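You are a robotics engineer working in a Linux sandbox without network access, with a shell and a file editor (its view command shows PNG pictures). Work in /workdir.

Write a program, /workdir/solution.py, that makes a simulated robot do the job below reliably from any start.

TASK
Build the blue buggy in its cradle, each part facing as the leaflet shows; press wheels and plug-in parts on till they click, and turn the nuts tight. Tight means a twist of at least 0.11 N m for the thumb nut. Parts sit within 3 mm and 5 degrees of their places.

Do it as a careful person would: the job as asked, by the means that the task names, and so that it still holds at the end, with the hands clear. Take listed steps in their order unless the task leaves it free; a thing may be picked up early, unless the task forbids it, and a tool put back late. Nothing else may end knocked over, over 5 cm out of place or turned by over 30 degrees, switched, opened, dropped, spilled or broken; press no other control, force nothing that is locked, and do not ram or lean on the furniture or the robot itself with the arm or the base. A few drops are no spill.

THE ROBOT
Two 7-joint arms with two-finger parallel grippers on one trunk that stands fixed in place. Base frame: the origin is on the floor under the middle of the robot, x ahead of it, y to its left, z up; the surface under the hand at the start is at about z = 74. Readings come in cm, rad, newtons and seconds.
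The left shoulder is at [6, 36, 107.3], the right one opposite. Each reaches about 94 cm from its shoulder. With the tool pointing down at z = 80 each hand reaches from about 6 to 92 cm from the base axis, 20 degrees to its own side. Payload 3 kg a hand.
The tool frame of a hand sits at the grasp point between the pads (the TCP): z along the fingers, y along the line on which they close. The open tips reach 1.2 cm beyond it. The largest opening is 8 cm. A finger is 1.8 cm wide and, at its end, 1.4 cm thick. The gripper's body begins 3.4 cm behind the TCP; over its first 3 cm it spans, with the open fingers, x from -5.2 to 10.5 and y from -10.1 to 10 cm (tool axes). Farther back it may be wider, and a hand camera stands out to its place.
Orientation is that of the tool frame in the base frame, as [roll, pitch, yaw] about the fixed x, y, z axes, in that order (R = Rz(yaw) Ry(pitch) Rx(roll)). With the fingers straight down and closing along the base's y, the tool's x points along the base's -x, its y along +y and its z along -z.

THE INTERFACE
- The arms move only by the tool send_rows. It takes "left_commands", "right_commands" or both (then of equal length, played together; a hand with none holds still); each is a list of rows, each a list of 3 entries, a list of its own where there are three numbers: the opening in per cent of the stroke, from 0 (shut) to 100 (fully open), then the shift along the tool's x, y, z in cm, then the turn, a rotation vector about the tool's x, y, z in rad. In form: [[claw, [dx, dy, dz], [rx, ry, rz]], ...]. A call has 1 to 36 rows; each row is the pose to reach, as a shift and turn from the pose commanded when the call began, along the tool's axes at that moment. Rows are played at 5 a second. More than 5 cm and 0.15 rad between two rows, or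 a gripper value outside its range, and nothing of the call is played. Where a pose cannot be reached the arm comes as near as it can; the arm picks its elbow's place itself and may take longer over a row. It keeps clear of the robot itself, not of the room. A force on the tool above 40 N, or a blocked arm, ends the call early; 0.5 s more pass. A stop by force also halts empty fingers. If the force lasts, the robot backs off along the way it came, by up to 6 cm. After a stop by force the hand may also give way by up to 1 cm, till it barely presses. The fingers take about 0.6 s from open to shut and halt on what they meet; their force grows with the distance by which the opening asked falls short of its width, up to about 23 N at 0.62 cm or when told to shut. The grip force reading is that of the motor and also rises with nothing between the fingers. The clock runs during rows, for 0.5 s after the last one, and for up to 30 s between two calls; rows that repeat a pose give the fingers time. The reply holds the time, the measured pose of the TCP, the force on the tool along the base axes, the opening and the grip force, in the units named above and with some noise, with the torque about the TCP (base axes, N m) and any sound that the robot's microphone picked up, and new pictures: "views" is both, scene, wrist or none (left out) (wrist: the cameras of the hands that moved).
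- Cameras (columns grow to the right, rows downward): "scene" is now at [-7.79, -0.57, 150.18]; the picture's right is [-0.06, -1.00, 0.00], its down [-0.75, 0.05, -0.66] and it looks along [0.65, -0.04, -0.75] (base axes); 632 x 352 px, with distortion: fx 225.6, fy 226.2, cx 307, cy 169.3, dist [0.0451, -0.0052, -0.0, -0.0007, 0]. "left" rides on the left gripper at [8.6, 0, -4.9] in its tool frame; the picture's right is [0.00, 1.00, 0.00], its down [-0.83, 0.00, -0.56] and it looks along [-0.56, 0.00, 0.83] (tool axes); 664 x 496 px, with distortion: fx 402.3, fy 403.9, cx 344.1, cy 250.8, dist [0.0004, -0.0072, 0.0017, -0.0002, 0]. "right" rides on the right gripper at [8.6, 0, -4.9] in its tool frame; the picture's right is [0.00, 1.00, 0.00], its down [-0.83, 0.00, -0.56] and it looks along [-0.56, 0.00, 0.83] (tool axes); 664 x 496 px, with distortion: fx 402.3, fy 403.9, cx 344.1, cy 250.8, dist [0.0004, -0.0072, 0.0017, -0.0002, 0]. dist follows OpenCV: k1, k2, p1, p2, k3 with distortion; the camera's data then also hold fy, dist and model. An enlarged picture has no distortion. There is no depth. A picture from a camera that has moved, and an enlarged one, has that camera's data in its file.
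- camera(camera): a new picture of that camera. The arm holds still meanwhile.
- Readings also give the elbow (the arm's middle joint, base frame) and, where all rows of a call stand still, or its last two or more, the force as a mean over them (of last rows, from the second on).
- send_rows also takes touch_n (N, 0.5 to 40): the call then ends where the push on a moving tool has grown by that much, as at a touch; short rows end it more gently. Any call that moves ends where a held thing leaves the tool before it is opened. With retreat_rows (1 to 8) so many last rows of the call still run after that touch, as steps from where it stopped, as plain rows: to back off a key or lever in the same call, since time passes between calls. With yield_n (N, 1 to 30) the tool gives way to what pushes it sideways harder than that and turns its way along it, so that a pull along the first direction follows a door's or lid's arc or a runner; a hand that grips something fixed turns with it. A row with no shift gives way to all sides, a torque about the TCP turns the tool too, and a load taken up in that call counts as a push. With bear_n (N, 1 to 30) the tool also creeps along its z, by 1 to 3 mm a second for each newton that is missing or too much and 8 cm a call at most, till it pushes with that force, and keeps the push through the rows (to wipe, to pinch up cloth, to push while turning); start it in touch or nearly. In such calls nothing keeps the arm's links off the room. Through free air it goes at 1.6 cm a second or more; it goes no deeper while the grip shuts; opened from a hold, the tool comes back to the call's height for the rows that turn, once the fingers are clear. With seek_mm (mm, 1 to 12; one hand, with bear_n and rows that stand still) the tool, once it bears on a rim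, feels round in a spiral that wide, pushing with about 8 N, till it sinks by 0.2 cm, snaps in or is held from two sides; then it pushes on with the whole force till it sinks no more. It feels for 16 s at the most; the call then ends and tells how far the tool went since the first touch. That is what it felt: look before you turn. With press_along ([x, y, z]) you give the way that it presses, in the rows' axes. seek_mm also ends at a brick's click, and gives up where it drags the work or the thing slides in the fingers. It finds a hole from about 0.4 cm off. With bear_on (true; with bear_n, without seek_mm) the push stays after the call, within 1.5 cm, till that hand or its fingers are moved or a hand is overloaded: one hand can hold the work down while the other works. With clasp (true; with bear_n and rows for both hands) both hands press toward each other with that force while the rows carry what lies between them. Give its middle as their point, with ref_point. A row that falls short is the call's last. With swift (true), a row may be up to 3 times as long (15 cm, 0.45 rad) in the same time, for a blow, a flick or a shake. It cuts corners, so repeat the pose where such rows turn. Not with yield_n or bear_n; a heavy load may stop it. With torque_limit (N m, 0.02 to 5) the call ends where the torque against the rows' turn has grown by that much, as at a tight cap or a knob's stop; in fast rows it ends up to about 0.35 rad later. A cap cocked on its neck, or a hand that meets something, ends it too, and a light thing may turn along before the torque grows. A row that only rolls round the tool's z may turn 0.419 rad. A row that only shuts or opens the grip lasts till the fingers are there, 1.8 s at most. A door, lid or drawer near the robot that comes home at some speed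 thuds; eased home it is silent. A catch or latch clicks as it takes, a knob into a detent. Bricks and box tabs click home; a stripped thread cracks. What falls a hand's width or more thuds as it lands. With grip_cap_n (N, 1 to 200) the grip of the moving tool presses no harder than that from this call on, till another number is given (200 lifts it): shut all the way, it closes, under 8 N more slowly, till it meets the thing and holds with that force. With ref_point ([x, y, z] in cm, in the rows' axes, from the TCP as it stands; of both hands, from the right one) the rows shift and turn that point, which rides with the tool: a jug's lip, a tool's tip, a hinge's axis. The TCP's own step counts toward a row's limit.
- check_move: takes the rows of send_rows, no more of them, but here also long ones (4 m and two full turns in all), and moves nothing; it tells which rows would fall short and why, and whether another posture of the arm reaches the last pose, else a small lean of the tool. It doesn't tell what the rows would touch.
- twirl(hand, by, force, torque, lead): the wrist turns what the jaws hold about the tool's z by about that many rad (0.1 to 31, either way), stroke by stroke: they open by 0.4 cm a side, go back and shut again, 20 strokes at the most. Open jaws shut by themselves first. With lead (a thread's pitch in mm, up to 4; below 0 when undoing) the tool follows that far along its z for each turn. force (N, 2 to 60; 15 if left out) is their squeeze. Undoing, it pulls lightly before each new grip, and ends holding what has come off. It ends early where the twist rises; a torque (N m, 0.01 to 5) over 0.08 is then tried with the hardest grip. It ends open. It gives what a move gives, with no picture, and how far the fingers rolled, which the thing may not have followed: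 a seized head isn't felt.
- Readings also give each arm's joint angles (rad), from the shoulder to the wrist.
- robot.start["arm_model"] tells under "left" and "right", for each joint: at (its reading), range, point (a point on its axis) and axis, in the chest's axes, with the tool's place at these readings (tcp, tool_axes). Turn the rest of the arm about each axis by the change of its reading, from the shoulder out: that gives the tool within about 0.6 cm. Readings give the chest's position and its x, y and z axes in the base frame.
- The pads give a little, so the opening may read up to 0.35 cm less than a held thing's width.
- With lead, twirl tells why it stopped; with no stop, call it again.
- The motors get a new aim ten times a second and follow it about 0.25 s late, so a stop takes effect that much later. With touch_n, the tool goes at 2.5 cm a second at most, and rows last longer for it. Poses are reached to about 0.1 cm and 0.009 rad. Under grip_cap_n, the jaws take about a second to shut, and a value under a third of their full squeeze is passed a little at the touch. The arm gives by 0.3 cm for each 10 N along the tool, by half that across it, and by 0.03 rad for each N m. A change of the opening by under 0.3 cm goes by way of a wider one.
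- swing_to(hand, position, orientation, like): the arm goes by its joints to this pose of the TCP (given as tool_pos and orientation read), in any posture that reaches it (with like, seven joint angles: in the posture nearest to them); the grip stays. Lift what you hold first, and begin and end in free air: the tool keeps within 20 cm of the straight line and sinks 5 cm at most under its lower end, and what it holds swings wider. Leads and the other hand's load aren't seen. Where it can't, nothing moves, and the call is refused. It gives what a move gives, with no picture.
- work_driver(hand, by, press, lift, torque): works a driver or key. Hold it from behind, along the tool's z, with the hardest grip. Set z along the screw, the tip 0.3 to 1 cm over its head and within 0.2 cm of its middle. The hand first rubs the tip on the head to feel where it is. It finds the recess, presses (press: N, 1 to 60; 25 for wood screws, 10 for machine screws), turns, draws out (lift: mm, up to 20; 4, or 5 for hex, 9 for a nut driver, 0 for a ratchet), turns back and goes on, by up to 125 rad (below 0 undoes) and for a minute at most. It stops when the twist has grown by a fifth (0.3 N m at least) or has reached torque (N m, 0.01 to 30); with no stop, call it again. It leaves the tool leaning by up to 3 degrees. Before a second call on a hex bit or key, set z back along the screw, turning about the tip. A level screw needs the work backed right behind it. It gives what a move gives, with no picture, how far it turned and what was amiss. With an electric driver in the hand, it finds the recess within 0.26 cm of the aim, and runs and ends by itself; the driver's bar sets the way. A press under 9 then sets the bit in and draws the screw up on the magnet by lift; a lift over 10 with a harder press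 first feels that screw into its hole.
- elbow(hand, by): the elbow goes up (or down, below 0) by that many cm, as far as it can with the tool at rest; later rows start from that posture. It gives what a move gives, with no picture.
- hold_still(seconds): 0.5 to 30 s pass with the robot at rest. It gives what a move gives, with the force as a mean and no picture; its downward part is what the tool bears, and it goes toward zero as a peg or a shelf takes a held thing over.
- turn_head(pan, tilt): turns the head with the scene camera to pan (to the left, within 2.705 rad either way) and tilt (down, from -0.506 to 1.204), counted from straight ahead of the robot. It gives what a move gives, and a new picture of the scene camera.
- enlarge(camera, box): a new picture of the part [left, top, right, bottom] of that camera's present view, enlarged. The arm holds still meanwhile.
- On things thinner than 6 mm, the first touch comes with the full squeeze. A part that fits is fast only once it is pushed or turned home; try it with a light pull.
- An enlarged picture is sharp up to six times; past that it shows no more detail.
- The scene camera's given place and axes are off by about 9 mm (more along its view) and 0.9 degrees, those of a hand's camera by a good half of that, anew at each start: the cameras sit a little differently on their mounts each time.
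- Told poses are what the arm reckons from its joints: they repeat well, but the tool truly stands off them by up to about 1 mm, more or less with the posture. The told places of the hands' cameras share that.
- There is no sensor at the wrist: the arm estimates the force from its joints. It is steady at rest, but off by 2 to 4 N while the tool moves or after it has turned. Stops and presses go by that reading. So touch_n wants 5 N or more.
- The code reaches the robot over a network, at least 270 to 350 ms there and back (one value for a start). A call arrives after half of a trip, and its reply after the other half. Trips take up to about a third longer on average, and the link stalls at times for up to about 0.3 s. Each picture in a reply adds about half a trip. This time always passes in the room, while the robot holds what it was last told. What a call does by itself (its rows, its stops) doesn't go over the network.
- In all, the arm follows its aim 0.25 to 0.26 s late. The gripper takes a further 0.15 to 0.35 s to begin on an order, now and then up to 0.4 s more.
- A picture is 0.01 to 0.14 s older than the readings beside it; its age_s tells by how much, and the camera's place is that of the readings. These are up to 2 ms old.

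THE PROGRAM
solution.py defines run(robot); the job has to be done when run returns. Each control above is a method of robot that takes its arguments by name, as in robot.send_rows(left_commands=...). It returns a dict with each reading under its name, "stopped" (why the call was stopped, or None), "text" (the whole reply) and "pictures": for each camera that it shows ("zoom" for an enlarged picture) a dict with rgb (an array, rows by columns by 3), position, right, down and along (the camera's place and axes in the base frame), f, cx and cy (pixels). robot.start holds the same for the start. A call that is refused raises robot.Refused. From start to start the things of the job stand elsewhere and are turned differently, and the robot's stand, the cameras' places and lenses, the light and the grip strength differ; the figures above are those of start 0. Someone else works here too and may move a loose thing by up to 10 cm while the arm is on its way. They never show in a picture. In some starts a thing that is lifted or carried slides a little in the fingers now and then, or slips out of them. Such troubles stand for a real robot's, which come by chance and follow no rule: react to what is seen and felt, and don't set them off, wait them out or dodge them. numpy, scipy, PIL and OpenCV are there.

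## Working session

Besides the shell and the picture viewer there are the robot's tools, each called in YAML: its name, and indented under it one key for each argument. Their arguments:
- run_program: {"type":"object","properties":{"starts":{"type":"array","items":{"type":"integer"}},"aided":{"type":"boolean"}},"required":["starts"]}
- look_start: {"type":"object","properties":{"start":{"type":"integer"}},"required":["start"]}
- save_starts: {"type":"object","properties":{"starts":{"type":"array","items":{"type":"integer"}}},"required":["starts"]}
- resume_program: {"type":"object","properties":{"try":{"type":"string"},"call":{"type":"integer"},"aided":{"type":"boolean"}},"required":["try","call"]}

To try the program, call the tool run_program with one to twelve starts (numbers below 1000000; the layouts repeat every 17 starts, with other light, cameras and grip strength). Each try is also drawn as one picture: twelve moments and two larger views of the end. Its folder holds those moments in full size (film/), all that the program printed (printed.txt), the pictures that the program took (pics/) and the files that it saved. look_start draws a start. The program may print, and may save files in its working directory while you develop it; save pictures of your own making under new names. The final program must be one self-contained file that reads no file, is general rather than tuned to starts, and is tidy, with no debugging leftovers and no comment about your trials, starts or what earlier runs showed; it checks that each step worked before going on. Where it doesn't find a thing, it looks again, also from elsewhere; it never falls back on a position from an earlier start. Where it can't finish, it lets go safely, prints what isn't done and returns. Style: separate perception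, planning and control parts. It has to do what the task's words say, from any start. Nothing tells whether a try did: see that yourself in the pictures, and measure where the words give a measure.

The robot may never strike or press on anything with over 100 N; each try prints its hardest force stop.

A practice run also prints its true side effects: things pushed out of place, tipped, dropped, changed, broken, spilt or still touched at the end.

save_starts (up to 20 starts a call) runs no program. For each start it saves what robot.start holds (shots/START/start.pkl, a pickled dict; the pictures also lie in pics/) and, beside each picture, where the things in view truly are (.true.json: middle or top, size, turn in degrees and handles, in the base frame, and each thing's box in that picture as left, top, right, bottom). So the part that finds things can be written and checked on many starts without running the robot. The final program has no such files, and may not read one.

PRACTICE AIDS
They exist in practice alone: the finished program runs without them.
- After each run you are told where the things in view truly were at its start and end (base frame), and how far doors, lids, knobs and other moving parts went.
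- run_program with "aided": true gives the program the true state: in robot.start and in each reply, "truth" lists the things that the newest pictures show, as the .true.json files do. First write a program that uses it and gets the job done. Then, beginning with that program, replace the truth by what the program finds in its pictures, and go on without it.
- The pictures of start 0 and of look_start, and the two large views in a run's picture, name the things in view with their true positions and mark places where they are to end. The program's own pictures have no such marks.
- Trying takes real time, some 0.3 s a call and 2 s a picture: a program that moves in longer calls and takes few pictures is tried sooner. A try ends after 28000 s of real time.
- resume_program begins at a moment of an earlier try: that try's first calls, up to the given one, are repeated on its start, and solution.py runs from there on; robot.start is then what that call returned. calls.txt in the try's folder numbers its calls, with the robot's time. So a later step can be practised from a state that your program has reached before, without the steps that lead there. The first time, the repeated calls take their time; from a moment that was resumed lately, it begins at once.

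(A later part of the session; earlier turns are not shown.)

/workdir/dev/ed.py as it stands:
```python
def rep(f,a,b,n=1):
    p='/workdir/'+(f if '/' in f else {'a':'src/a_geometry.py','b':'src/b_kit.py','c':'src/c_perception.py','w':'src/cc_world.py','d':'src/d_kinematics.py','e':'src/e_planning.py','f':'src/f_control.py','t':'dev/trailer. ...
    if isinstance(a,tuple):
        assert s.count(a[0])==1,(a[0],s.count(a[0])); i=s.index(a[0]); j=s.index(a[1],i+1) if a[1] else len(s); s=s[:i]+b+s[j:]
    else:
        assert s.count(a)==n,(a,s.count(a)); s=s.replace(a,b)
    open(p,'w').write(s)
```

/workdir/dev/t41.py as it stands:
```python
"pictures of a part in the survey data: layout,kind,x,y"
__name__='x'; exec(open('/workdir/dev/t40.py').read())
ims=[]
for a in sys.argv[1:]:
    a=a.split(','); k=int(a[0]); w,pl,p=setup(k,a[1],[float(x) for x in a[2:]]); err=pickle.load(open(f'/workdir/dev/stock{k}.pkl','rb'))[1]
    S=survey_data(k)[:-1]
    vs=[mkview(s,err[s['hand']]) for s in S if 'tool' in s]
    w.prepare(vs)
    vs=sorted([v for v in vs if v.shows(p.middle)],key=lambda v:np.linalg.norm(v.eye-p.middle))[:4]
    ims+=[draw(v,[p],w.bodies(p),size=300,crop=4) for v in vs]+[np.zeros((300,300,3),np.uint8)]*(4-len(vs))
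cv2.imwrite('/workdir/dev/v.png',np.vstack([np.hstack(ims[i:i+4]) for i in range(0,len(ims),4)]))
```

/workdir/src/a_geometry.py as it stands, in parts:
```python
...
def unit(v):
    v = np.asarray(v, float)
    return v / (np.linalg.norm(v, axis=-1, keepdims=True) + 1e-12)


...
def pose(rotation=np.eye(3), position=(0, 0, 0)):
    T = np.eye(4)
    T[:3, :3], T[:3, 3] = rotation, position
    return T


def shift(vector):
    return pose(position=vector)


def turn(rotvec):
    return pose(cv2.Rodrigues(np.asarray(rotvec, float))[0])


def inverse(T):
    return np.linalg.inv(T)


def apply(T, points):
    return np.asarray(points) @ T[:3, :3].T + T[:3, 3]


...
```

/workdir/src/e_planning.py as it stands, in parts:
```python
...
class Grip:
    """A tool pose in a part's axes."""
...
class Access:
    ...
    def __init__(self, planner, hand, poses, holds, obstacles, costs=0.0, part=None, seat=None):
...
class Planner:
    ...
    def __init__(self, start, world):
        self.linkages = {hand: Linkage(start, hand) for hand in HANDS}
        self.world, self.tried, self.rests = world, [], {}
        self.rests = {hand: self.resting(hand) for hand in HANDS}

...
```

View /workdir/dev/v.png

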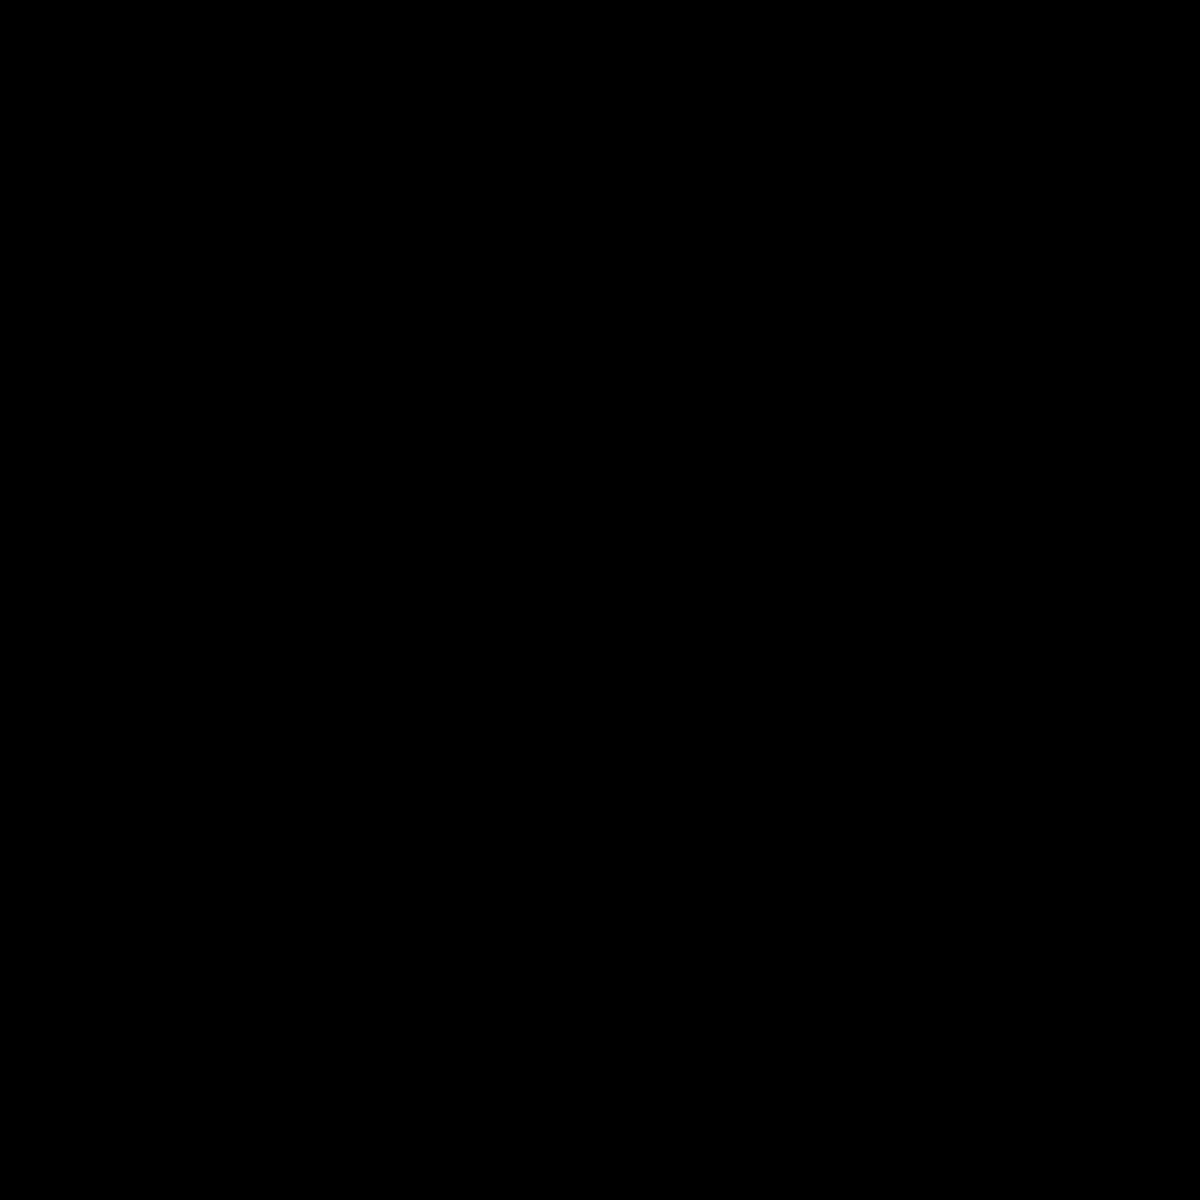

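```bash
cd /workdir && cat src/c_perception.py
```

```text
# ======================================================================================
# Perception
# ======================================================================================

TINT_TICKS = np.arange(-2.6, 1.4, 0.1), np.arange(-0.6, 0.8, 0.02), np.arange(-0.6, 0.6, 0.02)
MAT_COLOUR = np.array([1.02, 1, 0.98])
# A mount that is fitted from afar misplaces things near the fingers by this much (camera axes, to be added).
NEAR_BIAS = 0, -0.1, 0.06
SIGHTS = sphere_points(160)
LEVEL_SLACK = 0.5, 0.5, 0.04, 0.005, 0.005, 0.3


@functools.cache
def likelihoods():
    """The likelihood of each tint (rows) under each paint (columns), and last under the best of them."""
    light, *chroma = (grid.ravel() for grid in np.meshgrid(*TINT_TICKS, indexing='ij'))
    columns = []
    for mean_light, light_spread, *mean_chroma, spread in PAINTS.values():
        strength, hue = np.linalg.norm(mean_chroma), unit(np.add(mean_chroma, 0.01))
        off = np.transpose(chroma) - mean_chroma
        narrow = 0.004 + 0.04 * strength + 0.01 * np.exp(-light)
        wide = narrow + spread
        misfit = (((light - mean_light) / light_spread) ** 2 + (off @ hue / wide) ** 2
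                  + (off @ [hue[1], -hue[0]] / narrow) ** 2)
        columns.append((1 + misfit / 6) ** -4.5 / (light_spread * wide * narrow))
    return np.ascontiguousarray(np.transpose(columns + [np.max(columns, 0)]), np.float32)


def log_colour(paint):
    light, _, red, green, _ = PAINTS[paint]
    return light + np.log([1 + 2 * red + green, 1 - red + green, 1 - red - 2 * green])


def shown_edges(shape, eye, sharp):
    """Points and directions of the edges that show from eye; a crease shows if rounded by less than sharp."""
    sight = unit(eye - shape.edges[:, :3])
    a, b = dot(shape.edges[:, 6:9], sight), dot(shape.edges[:, 9:12], sight)
    solid = shape.edges[:, 13].astype(int)
    rim = a * b < 0
    crease = (np.minimum(a, b) > 0.12) & (shape.edges[:, 12] < np.where(np.isin(solid, shape.rods), 0.06, sharp))
    keep = rim | crease & (shape.paints[solid] != PAINT_NAMES.index('black'))
    edges, sight, rim, solid = shape.edges[keep], sight[keep], rim[keep], solid[keep]
    outward, across = unit(edges[:, 6:9] + edges[:, 9:12]), unit(np.cross(edges[:, 3:6], sight))
    across *= np.sign(dot(across, outward))[:, None]
    points = edges[:, :3] + edges[:, 12:13] * np.where(rim[:, None], across, outward)
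    shown = np.ones(len(points), bool)
    for aside in 0.015, -0.015:
        depths = shape.cast(eye, unit(points + aside * across - eye))
        depths[np.arange(len(points)), solid] = np.inf
        blends = np.isfinite(depths.min(1)) & (shape.paints[depths.argmin(1)] == shape.paints[solid])
        shown &= (depths.min(1) > np.linalg.norm(points - eye, axis=1) - 0.06) & ~(blends & rim & (aside > 0))
    return points[shown], edges[shown, 3:6]


@functools.cache
def contours(shape, count=48):
    """For each line of sight: points spread over the edges that show of a shape, and their directions."""
    edges = [np.hstack(shown_edges(shape, shape.middle + 40 * sight, 0.3)) for sight in SIGHTS]
    return np.float32([rows[np.int32(np.arange(count) * len(rows) / count)] for rows in edges])


@functools.cache
def appearance(shape, count=96):
    """For each line of sight: points spread evenly over what shows of a shape, their paints, and its area."""
    points, paints, areas = [], [], []
    spread = (np.arange(1, 5 * count)[:, None] * [0.7548777, 0.5698403]) % 1 - 0.5
    for sight in SIGHTS:
        plane = turn(aligning(Z, sight))[:3, :2]
        size = np.ptp(shape.corners @ plane, axis=0)
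        eye = shape.middle + 1e3 * sight
        rays = unit(shape.middle + spread * size @ plane.T - eye)
        depths = shape.cast(eye, rays)
        hits = np.flatnonzero(np.isfinite(depths.min(1)))
        chosen = np.resize(hits, count)
        points.append(eye + rays[chosen] * depths[chosen].min(1)[:, None])
        paints.append(shape.paints[depths[chosen].argmin(1)])
        areas.append(size.prod() * len(hits) / len(rays))
    return np.float32(points), np.array(paints), np.array(areas)


class View:
    """One picture, freed of distortion, with its camera's pose and the hand in front of it."""

    CELL = 4

    def __init__(self, picture, mount_error=np.eye(4), hand=()):
        self.focal, self.centre, self.hand = picture['f'], np.float32([picture['cx'], picture['cy']]), list(hand)
        self.rgb = picture['rgb']
        self.size = np.array(self.rgb.shape[1::-1])
        if 'dist' in picture:
            bent, straight = (np.array([[self.focal, 0, self.centre[0]], [0, f, self.centre[1]], [0, 0, 1]])
                              for f in (picture['fy'], self.focal))
            maps = cv2.initUndistortRectifyMap(bent, np.array(picture['dist']), None, straight, self.size, cv2.CV_32F)
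            self.rgb = cv2.remap(self.rgb, *maps, cv2.INTER_CUBIC, borderMode=cv2.BORDER_REPLICATE)
        axes = Rotation.from_matrix(np.c_[picture['right'], picture['down'], picture['along']])
        self.told = pose(axes.as_matrix(), picture['position'])
        self.pose = self.told @ mount_error
        self.radiance = cv2.GaussianBlur((np.float32(self.rgb) / 100) ** 1.6, (0, 0), 0.8)
        self.tints = self.depth = self.backdrop = None

    @property
    def eye(self):
        return self.pose[:3, 3]

    def local(self, points):
        return (points - self.eye) @ self.pose[:3, :3]

    def pixels(self, local):
        return self.centre + self.focal * local[..., :2] / np.maximum(local[..., 2:], 0.1)

    def project(self, points):
        return self.pixels(self.local(points))

    def contains(self, pixels, border=0):
        inside = (pixels >= border) & (pixels < self.size - 1 - border)
        return inside[..., 0] & inside[..., 1]

    def expect(self, bodies):
        """Works out how well the known bodies explain each pixel, and how far away they are."""
        cells = np.stack(np.meshgrid(*(np.arange(1.5, n, self.CELL) for n in self.size)), -1)
        rays = unit(np.insert((cells - self.centre) / self.focal, 2, 1, -1)) @ self.pose[:3, :3].T
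        depth, paint = (a.reshape(rays.shape[:2]) for a in first_hits(bodies, self.eye, rays.reshape(-1, 3)))
        hand = cv2.erode(first_hits(self.hand, self.eye, rays.reshape(-1, 3))[0].reshape(depth.shape), None, iterations=3)
        paint[hand < depth] = -1
        self.depth = np.minimum(depth, hand) * (rays @ self.pose[:3, 2])
        if self.tints is None:
            self.tints = self.read_tints(paint)
        paint, table = np.uint8(paint % (len(PAINTS) + 1)), likelihoods()
        low, high = cv2.erode(paint, None), cv2.dilate(paint, None)
        blend = np.where(low == high, paint, PAINT_NAMES.index('steel'))
        nearby = [table[self.tints, cv2.resize(p, self.size, interpolation=cv2.INTER_NEAREST)] for p in (paint, low, high, blend)]
        self.backdrop = np.max(nearby, 0) + 0.015 * table[self.tints, -1]

    def read_tints(self, paint):
        """The tint of each pixel, with the light that falls on the nearby mat or wood taken out."""
        colour = cv2.GaussianBlur(np.float32(self.rgb) + 2, (0, 0), 0.8)
        coarse, paint = np.log(colour[2::self.CELL, 2::self.CELL][2::5, 2::5]), paint[2::5, 2::5]
        light = np.full(coarse.shape, np.nan, np.float32)
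        for name in 'mat', 'wood':
            shown = paint == PAINT_NAMES.index(name)
            light[shown] = coarse[shown] - log_colour(name)
        known = np.isfinite(light[..., 0])
        if known.sum() < 20:
            light[:] = np.median(coarse) + np.log(MAT_COLOUR)
        else:
            width = int(np.clip(0.5 * self.focal / np.median(self.depth[2::5, 2::5][known]), 5, 21)) | 1
            usual = np.median(light[known], 0)
            light[~(np.ptp(light - usual, axis=2) < 0.25)] = usual
            light = ndimage.median_filter(light, (width, width, 1))
        red, green, blue = cv2.split(colour / cv2.resize(np.exp(cv2.blur(light, (3, 3))), self.size))
        total = red + green + blue
        values = np.log(total / 3), (red - green) / total, (green - blue) / total
        steps = [np.rint((v - t[0]) / (t[1] - t[0])).astype(int) for v, t in zip(values, TINT_TICKS)]
        return np.int32(np.ravel_multi_index(steps, [len(t) for t in TINT_TICKS], mode='clip'))

    def evidence(self, local, paints):
        """From -1 to 1, how much likelier these paints are at these points than the known bodies; 0 if hidden."""
        pixels = self.pixels(local)
        inside = self.contains(pixels)
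        u, v = (np.int32(pixels[..., k] + 0.5) * inside for k in (0, 1))
        ours, theirs = likelihoods()[self.tints[v, u], paints], self.backdrop[v, u]
        shown = inside & (local[..., 2] < self.depth[v // self.CELL, u // self.CELL] + 0.3)
        return shown * (ours - theirs) / (ours + theirs)

    def shows(self, point):
        return bool(self.evidence(self.local(point), 0))

    def find_edges(self, pixels, normals, reach):
        """How far along each normal the likeliest edge lies (pixels), and how clear it is (0 to 1)."""
        step = max(0.5, reach / 10)
        offsets = np.arange(-14, 15) * step
        lines = pixels[:, None] + normals[:, None] * offsets[:, None]
        profile = sum(cv2.remap(self.radiance, np.float32(lines + aside * normals[:, None, ::-1] * [1, -1]), None,
                                cv2.INTER_LINEAR, borderMode=cv2.BORDER_REPLICATE) for aside in (-1.5, 0, 1.5)) / 3
        jump = np.linalg.norm(profile[:, 4:] + profile[:, 3:-1] - profile[:, 1:-3] - profile[:, :-4], axis=2)
        before, here, after, offsets = jump[:, :-2], jump[:, 1:-1], jump[:, 2:], offsets[3:-3]
        contrast = here ** 2 / (0.02 + profile[:, 3:-3].mean(2))
        clarity = ((here > before) & (here >= after)) * contrast / (contrast + 0.03)
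        best = np.arange(len(pixels)), (clarity * np.exp(-(offsets / reach) ** 2)).argmax(1)
        fine = 0.5 * (before - after)[best] / np.minimum((before - 2 * here + after)[best], -1e-9)
        return offsets[best[1]] + step * np.clip(fine, -0.5, 0.5), clarity[best]


def outline(body, view, others):
    """Points on the edges of a body that a view should show, and the directions of these edges."""
    eye = apply(inverse(body.pose), view.eye)
    points, tangents = shown_edges(body.shape, eye, min(0.3, 5 * np.linalg.norm(eye) / view.focal))
    points, tangents = apply(body.pose, points), tangents @ body.pose[:3, :3].T
    depth = first_hits(others + view.hand, view.eye, unit(points - view.eye))[0]
    shown = view.contains(view.project(points), 5) & (depth > np.linalg.norm(points - view.eye, axis=1) - 0.1)
    return points[shown], tangents[shown]


@dataclass
class Fit:
    """How a set of bodies matched the pictures."""
    agreement: float
    information: np.ndarray


def fit_edges(bodies, views, others=(), reach=0.4, slack=(0.5, 0.3), axes=np.eye(3)):
    """Moves the bodies as one till their outlines lie on the edges in the views.

    slack is how far their place and their turn may be off beforehand, as two numbers or as six along axes.
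    """
    root = np.kron(np.eye(2), axes) / np.repeat(slack, 6 // len(slack))
    stiffness, moved = root @ root.T, np.zeros(6)
    for width in np.geomspace(reach, 0.1, 3 + round(2 * np.log2(reach / 0.1))):
        pivot, rows = bodies[0].middle, [np.zeros((0, 9))]
        for view, body in itertools.product(views, bodies):
            points, tangents = outline(body, view, [b for b in [*bodies, *others] if b is not body])
            if len(points):
                local = view.local(points)
                pixels, scale = view.pixels(local), view.focal / local[:, 2]
                normals = unit(view.project(points + 0.01 * tangents) - pixels)[:, ::-1] * [1, -1]
                offset, clarity = view.find_edges(pixels, normals, max(2, width * np.median(scale)))
                push = np.c_[normals, -dot(normals, local[:, :2]) / local[:, 2]] @ view.pose[:3, :3].T
                rows.append(np.c_[push, np.cross(points - pivot, push), offset / scale, clarity, np.hypot(0.7 / scale, 0.025)])
        rows = np.vstack(rows)
        J, (offset, clarity, noise), step = rows[:, :6], rows[:, 6:].T, np.zeros(6)
        for tolerance in width * np.array([1, 0.6, 0.4, 0.3]):
            weight = clarity / (2 * noise * (1 + ((offset - J @ step) / np.hypot(tolerance, noise)) ** 2)) ** 2
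            information = J.T @ (J * weight[:, None])
            step = np.linalg.solve(information + stiffness, J.T @ (weight * offset) - stiffness @ moved)
        moved += step
        for body in bodies:
            body.pose = nudged(shift(pivot), step) @ shift(-pivot) @ body.pose
    return Fit(np.sum(clarity * np.exp(-((offset - J @ step) / (2 * noise)) ** 2)) / (len(J) + 5), information)


def seen_from(view, shape, poses):
    """For each pose: the line of sight, and the turn (transposed) and shift into the camera's axes."""
    seen = np.float32(inverse(view.pose) @ poses)
    R, p = seen[:, :3, :3], seen[:, None, :3, 3]
    return ((-(p @ R)[:, 0] - shape.middle) @ SIGHTS.T).argmax(1), R.transpose(0, 2, 1), p


def paint_score(shape, views, poses):
    """For each pose, the share of the shape for which the views speak, less that against which they speak."""
    points, paints, areas = appearance(shape)
    score = np.zeros(len(poses))
    for view in views:
        sight, R, p = seen_from(view, shape, poses)
        score += areas[sight] * view.evidence(points[sight] @ R + p, paints[sight]).mean(1)
    return score / (areas.mean() * len(views))


class Sketch:
    """The directions of the edges that a view shows round a spot, as doubled angles."""

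    SCALE = 10

    def __init__(self, view, spot, radius):
        self.view, self.half = view, int(radius * self.SCALE)
        self.zoom = self.SCALE * view.local(spot)[2] / view.focal
        self.offset = np.float32(self.half - self.zoom * view.project(spot))
        patch = cv2.warpAffine(cv2.GaussianBlur(np.float32(view.rgb), (0, 0), 0.7 / self.zoom),
                               np.c_[self.zoom * np.eye(2), self.offset], (2 * self.half + 1,) * 2,
                               borderMode=cv2.BORDER_REPLICATE)
        down, right = np.gradient(np.log(patch + 25), axis=(0, 1))
        doubled = ((right + 1j * down) ** 2).sum(2)
        self.field = ndimage.gaussian_filter(doubled / (np.abs(doubled) + 0.0025), 1.0)

    def score(self, shape, poses, edges=None):
        """For each pose, how well the shape's edges (or the given ones) follow those of the picture, up to 1."""
        sight, R, p = seen_from(self.view, shape, poses)
        edges = contours(shape)[sight] if edges is None else np.float32(edges)
        local, tangents = edges[..., :3] @ R + p, edges[..., 3:] @ R
        way = (tangents[..., :2] * local[..., 2:] - local[..., :2] * tangents[..., 2:]).view(np.complex64)[..., 0] ** 2
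        cell = np.clip(np.int32(self.view.pixels(local) * self.zoom + self.offset + 0.5), 0, 2 * self.half)
        return -np.mean((self.field[cell[..., 1], cell[..., 0]] * way.conj()).real / (np.abs(way) + 1e-9), 1)


def rating(shape, spot, views):
    """A quick function that rates rows of poses near a spot by paints and edges."""
    sketches = [Sketch(view, spot, 2 * shape.radius + 3) for view in views]
    return lambda poses: paint_score(shape, views, poses) + 2 * np.mean([s.score(shape, poses) for s in sketches], 0)


def climb(shape, poses, rate, spread, relief=None, rounds=7, tries=40):
    """Improves each pose's rating by ever smaller random steps; on a relief the shape also sinks."""
    random = np.random.default_rng(0)
    for scale in 0.7 ** np.arange(rounds):
        steps = random.normal(size=(len(poses), tries, 6)) * spread * scale
        steps[:, 0], steps[:, ::2, 3:5] = 0, 0
        near = stirred(np.repeat(poses, tries, 0), shape.middle, steps.reshape(-1, 6))
        near = relief.settle(shape, near) if relief else near
        scores = rate(near)
        heights = (near @ shift(shape.middle))[:, 2, 3].reshape(-1, tries)
        sinking = np.clip(heights[:, :1] - heights, -0.3, 0.15)
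        best = np.arange(len(poses)) * tries + (scores.reshape(-1, tries) + 0.6 * sinking).argmax(1)
        poses = near[best]
    return poses, scores[best]


def search_level(shape, guess, views, extent):
    """The best pose for a shape within extent (x, y and turn about z) of a guess."""
    poses = stirred(guess, shape.middle, level_steps(extent))
    rate = functools.partial(paint_score, shape, views)
    spread = np.array([extent[0], extent[1], 0, 0, 0, 3 * extent[2]]) / 15
    poses, scores = climb(shape, poses[np.argsort(-rate(poses))[:4]], rate, spread)
    return poses[scores.argmax()]


def calibrate(chassis, views):
    """The chassis pose and the cameras' mount errors that bring all views into accord, and how many views each has."""
    measures = []
    for camera, name in enumerate(views):
        for view in views[name]:
            body = Body(CHASSIS, search_level(CHASSIS, chassis, [view], (2.5, 2.5, 0.1)))
            fit = fit_edges([body], [view], reach=0.8, slack=(2, 0.1))
            if fit.agreement > 0.45:
                floor = np.diag(np.repeat([0.03, 0.002], 3) ** 2)
                whiten = np.linalg.inv(np.linalg.cholesky(np.linalg.inv(fit.information) + floor))
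                measures.append((camera, view.told, inverse(view.pose) @ body.pose @ shift(CHASSIS.middle), whiten))

    def unpack(x):
        return nudged(chassis, x[:6]), [nudged(np.eye(4), step) for step in x[6:].reshape(-1, 6)]

    def misfit(x):
        found, mounts = unpack(x)
        middle = found @ shift(CHASSIS.middle)
        level = [(found[2, 3] + TABLE_LEVEL - TABLE_HEIGHT) / 0.1, *found[:2, 2] / 0.002]
        return np.concatenate([whiten @ step_between(middle, told @ mounts[camera] @ seen)
                               for camera, told, seen, whiten in measures]
                              + [level, x[6:] / np.resize(np.repeat([0.5, 0.01], 3), len(x) - 6)])

    found, mounts = unpack(optimize.least_squares(misfit, np.zeros(6 + 6 * len(views)), loss='soft_l1', x_scale='jac').x)
    mounts = [shift(NEAR_BIAS) @ mount for mount in mounts]
    return found, dict(zip(views, mounts)), np.bincount([measure[0] for measure in measures], minlength=len(views))


class Relief:
    """The heights of known bodies over the part of the table where the kit lies."""

    STEP = 0.25

    def __init__(self, bodies, centre):
        self.corner = centre[:2] - (21, 54)
        self.grid = np.stack(np.mgrid[0:54:self.STEP, 0:108:self.STEP], -1) + self.corner
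        eye = centre + 1e4 * Z
        rays = unit(np.insert(self.grid, 2, centre[2], -1) - eye)
        depth, paint = (a.reshape(rays.shape[:2]) for a in first_hits(bodies, eye, rays.reshape(-1, 3)))
        paper = paint == PAINT_NAMES.index('paper')
        self.open = ~ndimage.binary_dilation(paper, iterations=4)
        heights = np.where(paper | (paint < 0), TABLE_HEIGHT, eye[2] + depth * rays[..., 2])
        self.heights = cv2.erode(np.float32(heights), None)

    def height(self, points):
        cell = np.clip(np.int32((points[..., :2] - self.corner) / self.STEP + 0.5), 0, np.array(self.heights.shape) - 1)
        return self.heights[cell[..., 0], cell[..., 1]]

    def settle(self, shape, poses):
        """The poses, raised or lowered till the shape just rests on the relief."""
        feet = shape.feet @ poses[:, :3, :3].transpose(0, 2, 1) + poses[:, None, :3, 3]
        poses[:, 2, 3] += (self.height(feet) - feet[..., 2]).max(1)
        return poses

    def spots(self, kind, views):
        """Places where the views show unexplained paint of this kind, the likeliest first."""
        size = 0.35 * np.median(kind.shape.high - kind.shape.low) / self.STEP
        response = 0
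        for lift in 0.7, 1.6, 3.2:
            points = np.float32(np.dstack([self.grid, self.heights + lift]))
            votes = np.array([view.evidence(view.local(points), PAINT_NAMES.index(kind.paint)) for view in views])
            share = np.float32(np.maximum(votes, 0).sum(0) / (np.count_nonzero(votes, 0) + 0.7)) ** 2 * self.open
            response = np.maximum(response, cv2.GaussianBlur(share, (0, 0), size) - 0.9 * cv2.GaussianBlur(share, (0, 0), 2.5 * size))
        peaks = (response == ndimage.maximum_filter(response, int(2 * size) + 7)) & (response > 0.01) & self.open
        return np.dstack([self.grid, self.heights + 1])[peaks][np.argsort(-response[peaks])]


def distinct(kind, poses, scores, count):
    """The best poses that differ from each other in place or turn, whatever the part's symmetry."""
    chosen, scores, middles = [], np.array(scores), (poses @ shift(kind.shape.middle))[:, :3, 3]
    while len(chosen) < count and np.isfinite(scores.max()):
        best = scores.argmax()
        chosen.append(poses[best])
        alike = np.einsum('nij,tij->nt', poses[:, :3, :3], (poses[best] @ kind.twins)[:, :3, :3]).max(1)
        near = np.linalg.norm(middles - middles[best], axis=1) < 0.45 * kind.shape.radius
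        scores[near & (alike > 1 + 2 * np.cos(35 * DEG))] = -np.inf
    return np.array(chosen)


@dataclass(eq=False)
class Part(Body):
    """A part of the kit as it was seen, and how sure that is."""
    kind: Kind = None
    quality: float = 0.0
    examined: bool = False

    @property
    def level(self):
        return np.abs(self.pose[2, :3]).max() > np.cos(2 * DEG)

    @property
    def upright(self):
        ups = [1, *self.kind.twins[:, 2, 2], *(seat[2, 2] for seat in self.kind.seats)]
        return np.max(np.multiply(ups, self.pose[2, 2])) > np.cos(2 * DEG)


def judge(part, views, others, **options):
    """Fits a part to the views and rates the match of its edges and its paints."""
    agreement = fit_edges([part], views, others, **options).agreement
    part.quality = agreement + 0.25 * np.tanh(2 * paint_score(part.shape, views, part.pose[None])[0])
    return part


def levelled(shape, T):
    """The pose turned about the shape's middle till the nearest of its axes is upright."""
    axis = T[:3, np.abs(T[2, :3]).argmax()]
    return stirred(T, shape.middle, np.r_[0, 0, 0, aligning(axis * np.sign(axis[2]), Z)][None])[0]


def right_way_up(part, views):
    """The part, turned over if its lettering says so. Where none shows, it is taken to stand upright."""
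    if not part.kind.lettering:
        return part
    evidence = 0.01 * part.pose[2, 2]
    length, side, _ = part.shape.high
    x, z = np.meshgrid(np.linspace(-0.7, 0.7, 60) * length, np.array([3, 1, -1, -3]) * part.kind.lettering)
    for view, face in itertools.product(views, part.pose @ part.kind.twins):
        points = apply(face, np.dstack([x, np.full(x.shape, side), z]))
        pixels, facing = np.float32(view.project(points)), unit(view.eye - points.mean((0, 1))) @ face[:3, 1]
        if facing > 0.15 and view.contains(pixels).all():
            light = np.log(cv2.remap(view.radiance, pixels, None, cv2.INTER_LINEAR).sum(2) + 0.01)
            evidence += facing * np.median([1 / 3, -1, 1, -1 / 3] @ light)
    return part if evidence > 0 else replace(part, pose=part.pose @ OVER)


def judge_lying(kind, T, views, relief, others):
    """Like judge, for a loose part: it lies flat if it can, and leans only where something holds it up."""
    shape, parts = kind.shape, []
    flat = Part(shape, relief.settle(shape, levelled(shape, T)[None])[0], kind)
    under = relief.height(flat.middle + (flat.corners - flat.middle) * np.linspace(0, 1.3, 6)[:, None, None])
    if flat.corners[:, 2].min() - under[:2].max() < 0.1:
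        parts.append(judge(flat, views, others, slack=LEVEL_SLACK))
    if not parts or parts[0].quality < 0.75 or np.ptp(under) > 0.2:
        parts.append(judge(Part(shape, T, kind), views, others))
        parts[-1].quality -= 0.05
    for part in parts:
        part.quality -= max(0, *(overlap(part, body) - 0.25 for body in others)) + 0.03 * (not part.upright)
    return right_way_up(max(parts, key=lambda part: part.quality), views)


def recognise(kind, spot, views, relief, others):
    """The likeliest pose for a part of this kind that lies, any way up, near a spot."""
    shape = kind.shape
    views = [view for view in views if view.shows(spot + Z)]
    views = sorted(views, key=lambda view: -view.focal / view.local(spot)[2])[:5]
    if not views:
        return Part(shape, shift(spot), kind)
    others = [body for body in others if np.linalg.norm(body.middle - spot) < 8 + shape.radius + body.shape.radius]
    ups = [up for up in itertools.product((0, 1, -1), repeat=3) if 0 < np.count_nonzero(up) < 3]
    turns = np.concatenate([spins(12) @ turn(aligning(unit(up) + 1e-6, Z)) for up in ups])
    stride = 0.25 + 0.16 * shape.radius
    poses = np.concatenate([shift(spot + stride * np.array([x, y, 0])) @ turns @ shift(-shape.middle)
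                            for x in (0, 1, -1) for y in (0, 1, -1)])
    rate = rating(shape, spot, views)
    scores, upright, spread = rate(relief.settle(shape, poses)), poses[:, 2, 2] > 0.99, np.repeat([0.5 * stride, 0.18], 3)
    anyhow = climb(shape, distinct(kind, poses, scores, 12), rate, spread, relief)
    standing = climb(shape, distinct(kind, poses[upright], scores[upright], 3), rate, spread * [1, 1, 0, 0, 0, 1], relief)
    parts = [judge_lying(kind, T, views, relief, others) for T in (*distinct(kind, *anyhow, 4), *distinct(kind, *standing, 1))]
    return max(parts, key=lambda part: part.quality)
```

```bash
cd /workdir && sed -i 's/w.prepare(vs)/w.prepare(vs,p)/' dev/t41.py; rm -f dev/v.png; python dev/t41.py 8,nut,31.6,6.7 9,sensor 14,driver 16,spacer,31,37
```

```text
(no output)
```

View /workdir/dev/v.png

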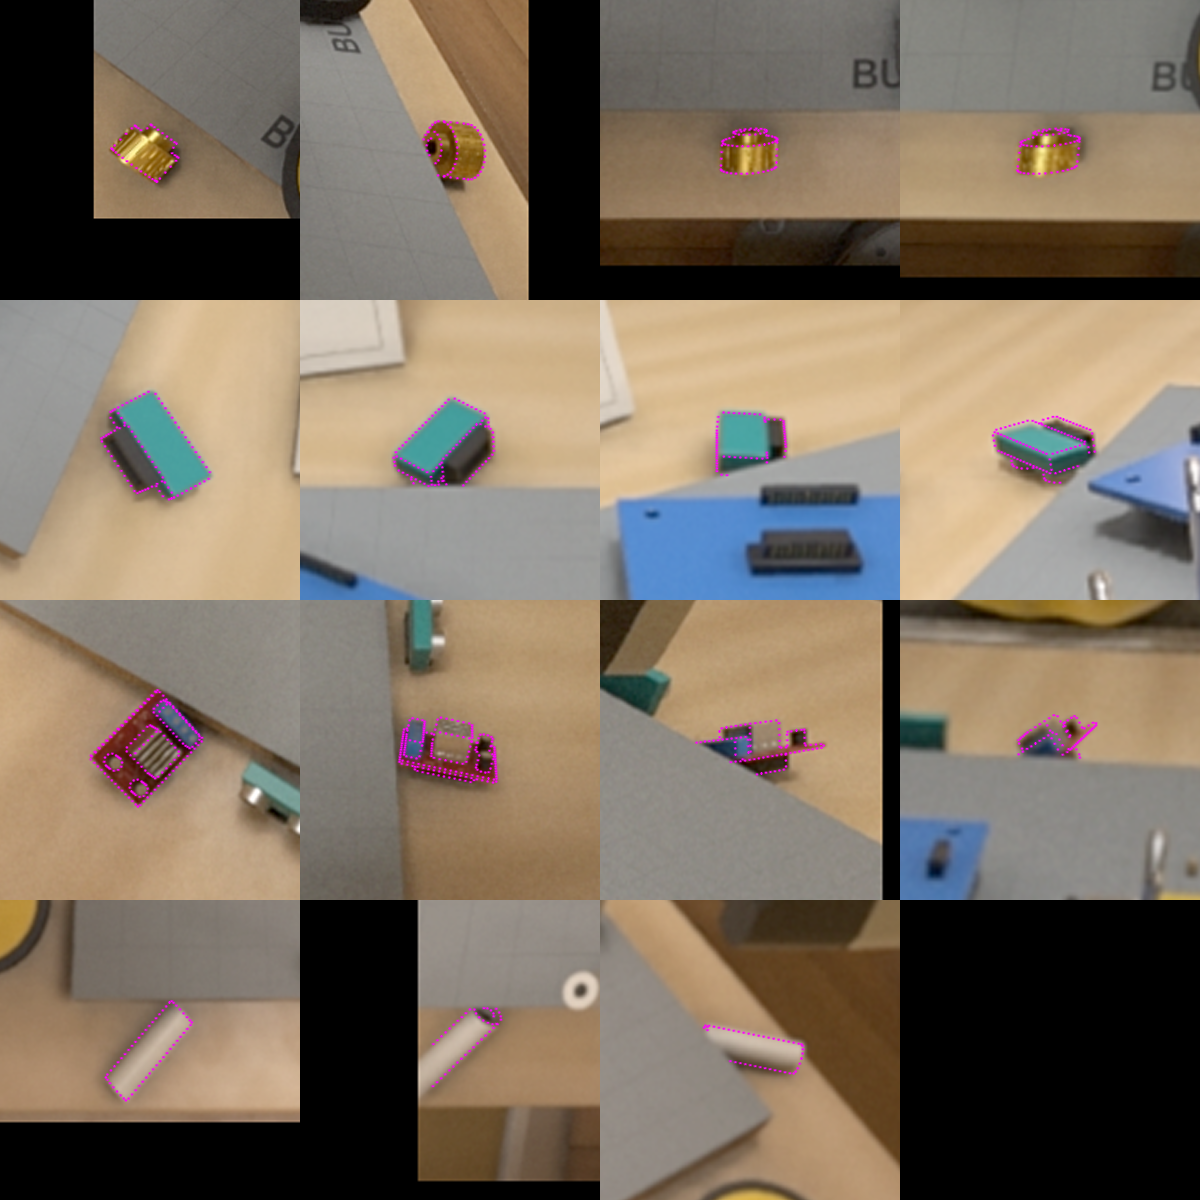

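```bash
cd /workdir && cat dev/ed.py && cat > /tmp/e.py <<'EOF'
import sys; sys.path.insert(0,'/workdir/dev')
from ed import rep
rep('e','''@dataclass(eq=False)
class Stance:''','''def pinch_at(skin, x, tip):
    """The bounds in y between which pads at x, with their tips at that z, would hold these points firmly, or None."""
    inner, outer = (skin[(np.abs(skin[:, 0] - x) < 0.9 + margin) & (skin[:, 2] < tip + margin)] for margin in (-0.25, 0.15))
    bounds = outer[:, 1].min(), outer[:, 1].max()
    first, second = (inner[np.abs(inner[:, 1] - bound) < 0.04, ::2] for bound in bounds)
    askew = np.linalg.norm(first[:, None] - second, axis=2).min(initial=np.inf)
    return bounds if askew < 0.15 * np.ptp(bounds) and 0.6 < np.ptp(bounds) < 7 else None


def makeshift_grips(part):
    """Holds from above at any edge or corner of a part, good enough to lift it out of a tight place."""
    found, axes = [], np.concatenate((part.pose @ part.kind.twins)[:, :3, :3], 1).T
    axes = np.unique(np.r_[axes, -axes].round(3), axis=0)
    for closing, lean in itertools.product(unit(axes[np.abs(axes[:, 2]) < 0.3]), np.radians([0, 20, -20, 40, -40])):
        approach = unit(closing[2] * closing - Z)
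        frame = pose(np.c_[np.cross(closing, approach), closing, approach], part.middle) @ turn(lean * Y)
        skin = apply(inverse(frame), part.skin)
        for x, bite in itertools.product(np.linspace(skin[:, 0].min() - 0.3, skin[:, 0].max() + 0.3, 9), (1.4, 0.95, 0.6, 0.35)):
            tip = skin[np.abs(skin[:, 0] - x) < 0.9, 2].min() + bite
            if bounds := pinch_at(skin, x, tip):
                tool = frame @ shift((x, np.mean(bounds), tip - 1.2))
                found.append(Grip(inverse(part.pose) @ tool, round(np.ptp(bounds), 1), 0.3 * abs(x) + 0.3 / bite))
    return found


@dataclass(eq=False)
class Stance:''')
rep('e',('''    def __init__(self, planner, hand, poses, holds, obstacles, costs=0.0, part=None, seat=None):''','''        self.plays = self.TAKING if part else self.LEAVING
'''),'''    def __init__(self, planner, hand, poses, holds, obstacles, costs=0.0, part=None, seat=None, sideways=0 * Z):
        self.planner, self.hand, self.holds, self.obstacles, self.part, self.seat = planner, hand, holds, obstacles, part, seat
        self.plays, self.sideways = self.TAKING if part else self.LEAVING, sideways
''')
EOF
python /tmp/e.py; grep -n "def __init__(self, planner" -A6 src/e_planning.py
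```

```text
def rep(f,a,b,n=1):
    p='/workdir/'+(f if '/' in f else {'a':'src/a_geometry.py','b':'src/b_kit.py','c':'src/c_perception.py','w':'src/cc_world.py','d':'src/d_kinematics.py','e':'src/e_planning.py','f':'src/f_control.py','t':'dev/trailer.py'}[f]); s=open(p).read()
    if isinstance(a,tuple):
        assert s.count(a[0])==1,(a[0],s.count(a[0])); i=s.index(a[0]); j=s.index(a[1],i+1) if a[1] else len(s); s=s[:i]+b+s[j:]
    else:
        assert s.count(a)==n,(a,s.count(a)); s=s.replace(a,b)
    open(p,'w').write(s)
102:    def __init__(self, planner, hand, poses, holds, obstacles, costs=0.0, part=None, seat=None, sideways=0 * Z):
103-        self.planner, self.hand, self.holds, self.obstacles, self.part, self.seat = planner, hand, holds, obstacles, part, seat
104-        self.plays, self.sideways = self.TAKING if part else self.LEAVING, sideways
105-        self.plays = self.TAKING if part else self.LEAVING
106-        self.tools = np.asarray(poses)[None] @ np.array([grip.pose for grip in holds])[:, None]
107-        lean = np.arccos(np.clip(-self.tools[..., 2, 2], -1, 1))
108-        level, low_camera = np.abs(self.tools[..., 2, 1]) < 0.65, np.maximum(0, -self.tools[..., 2, 0])
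```

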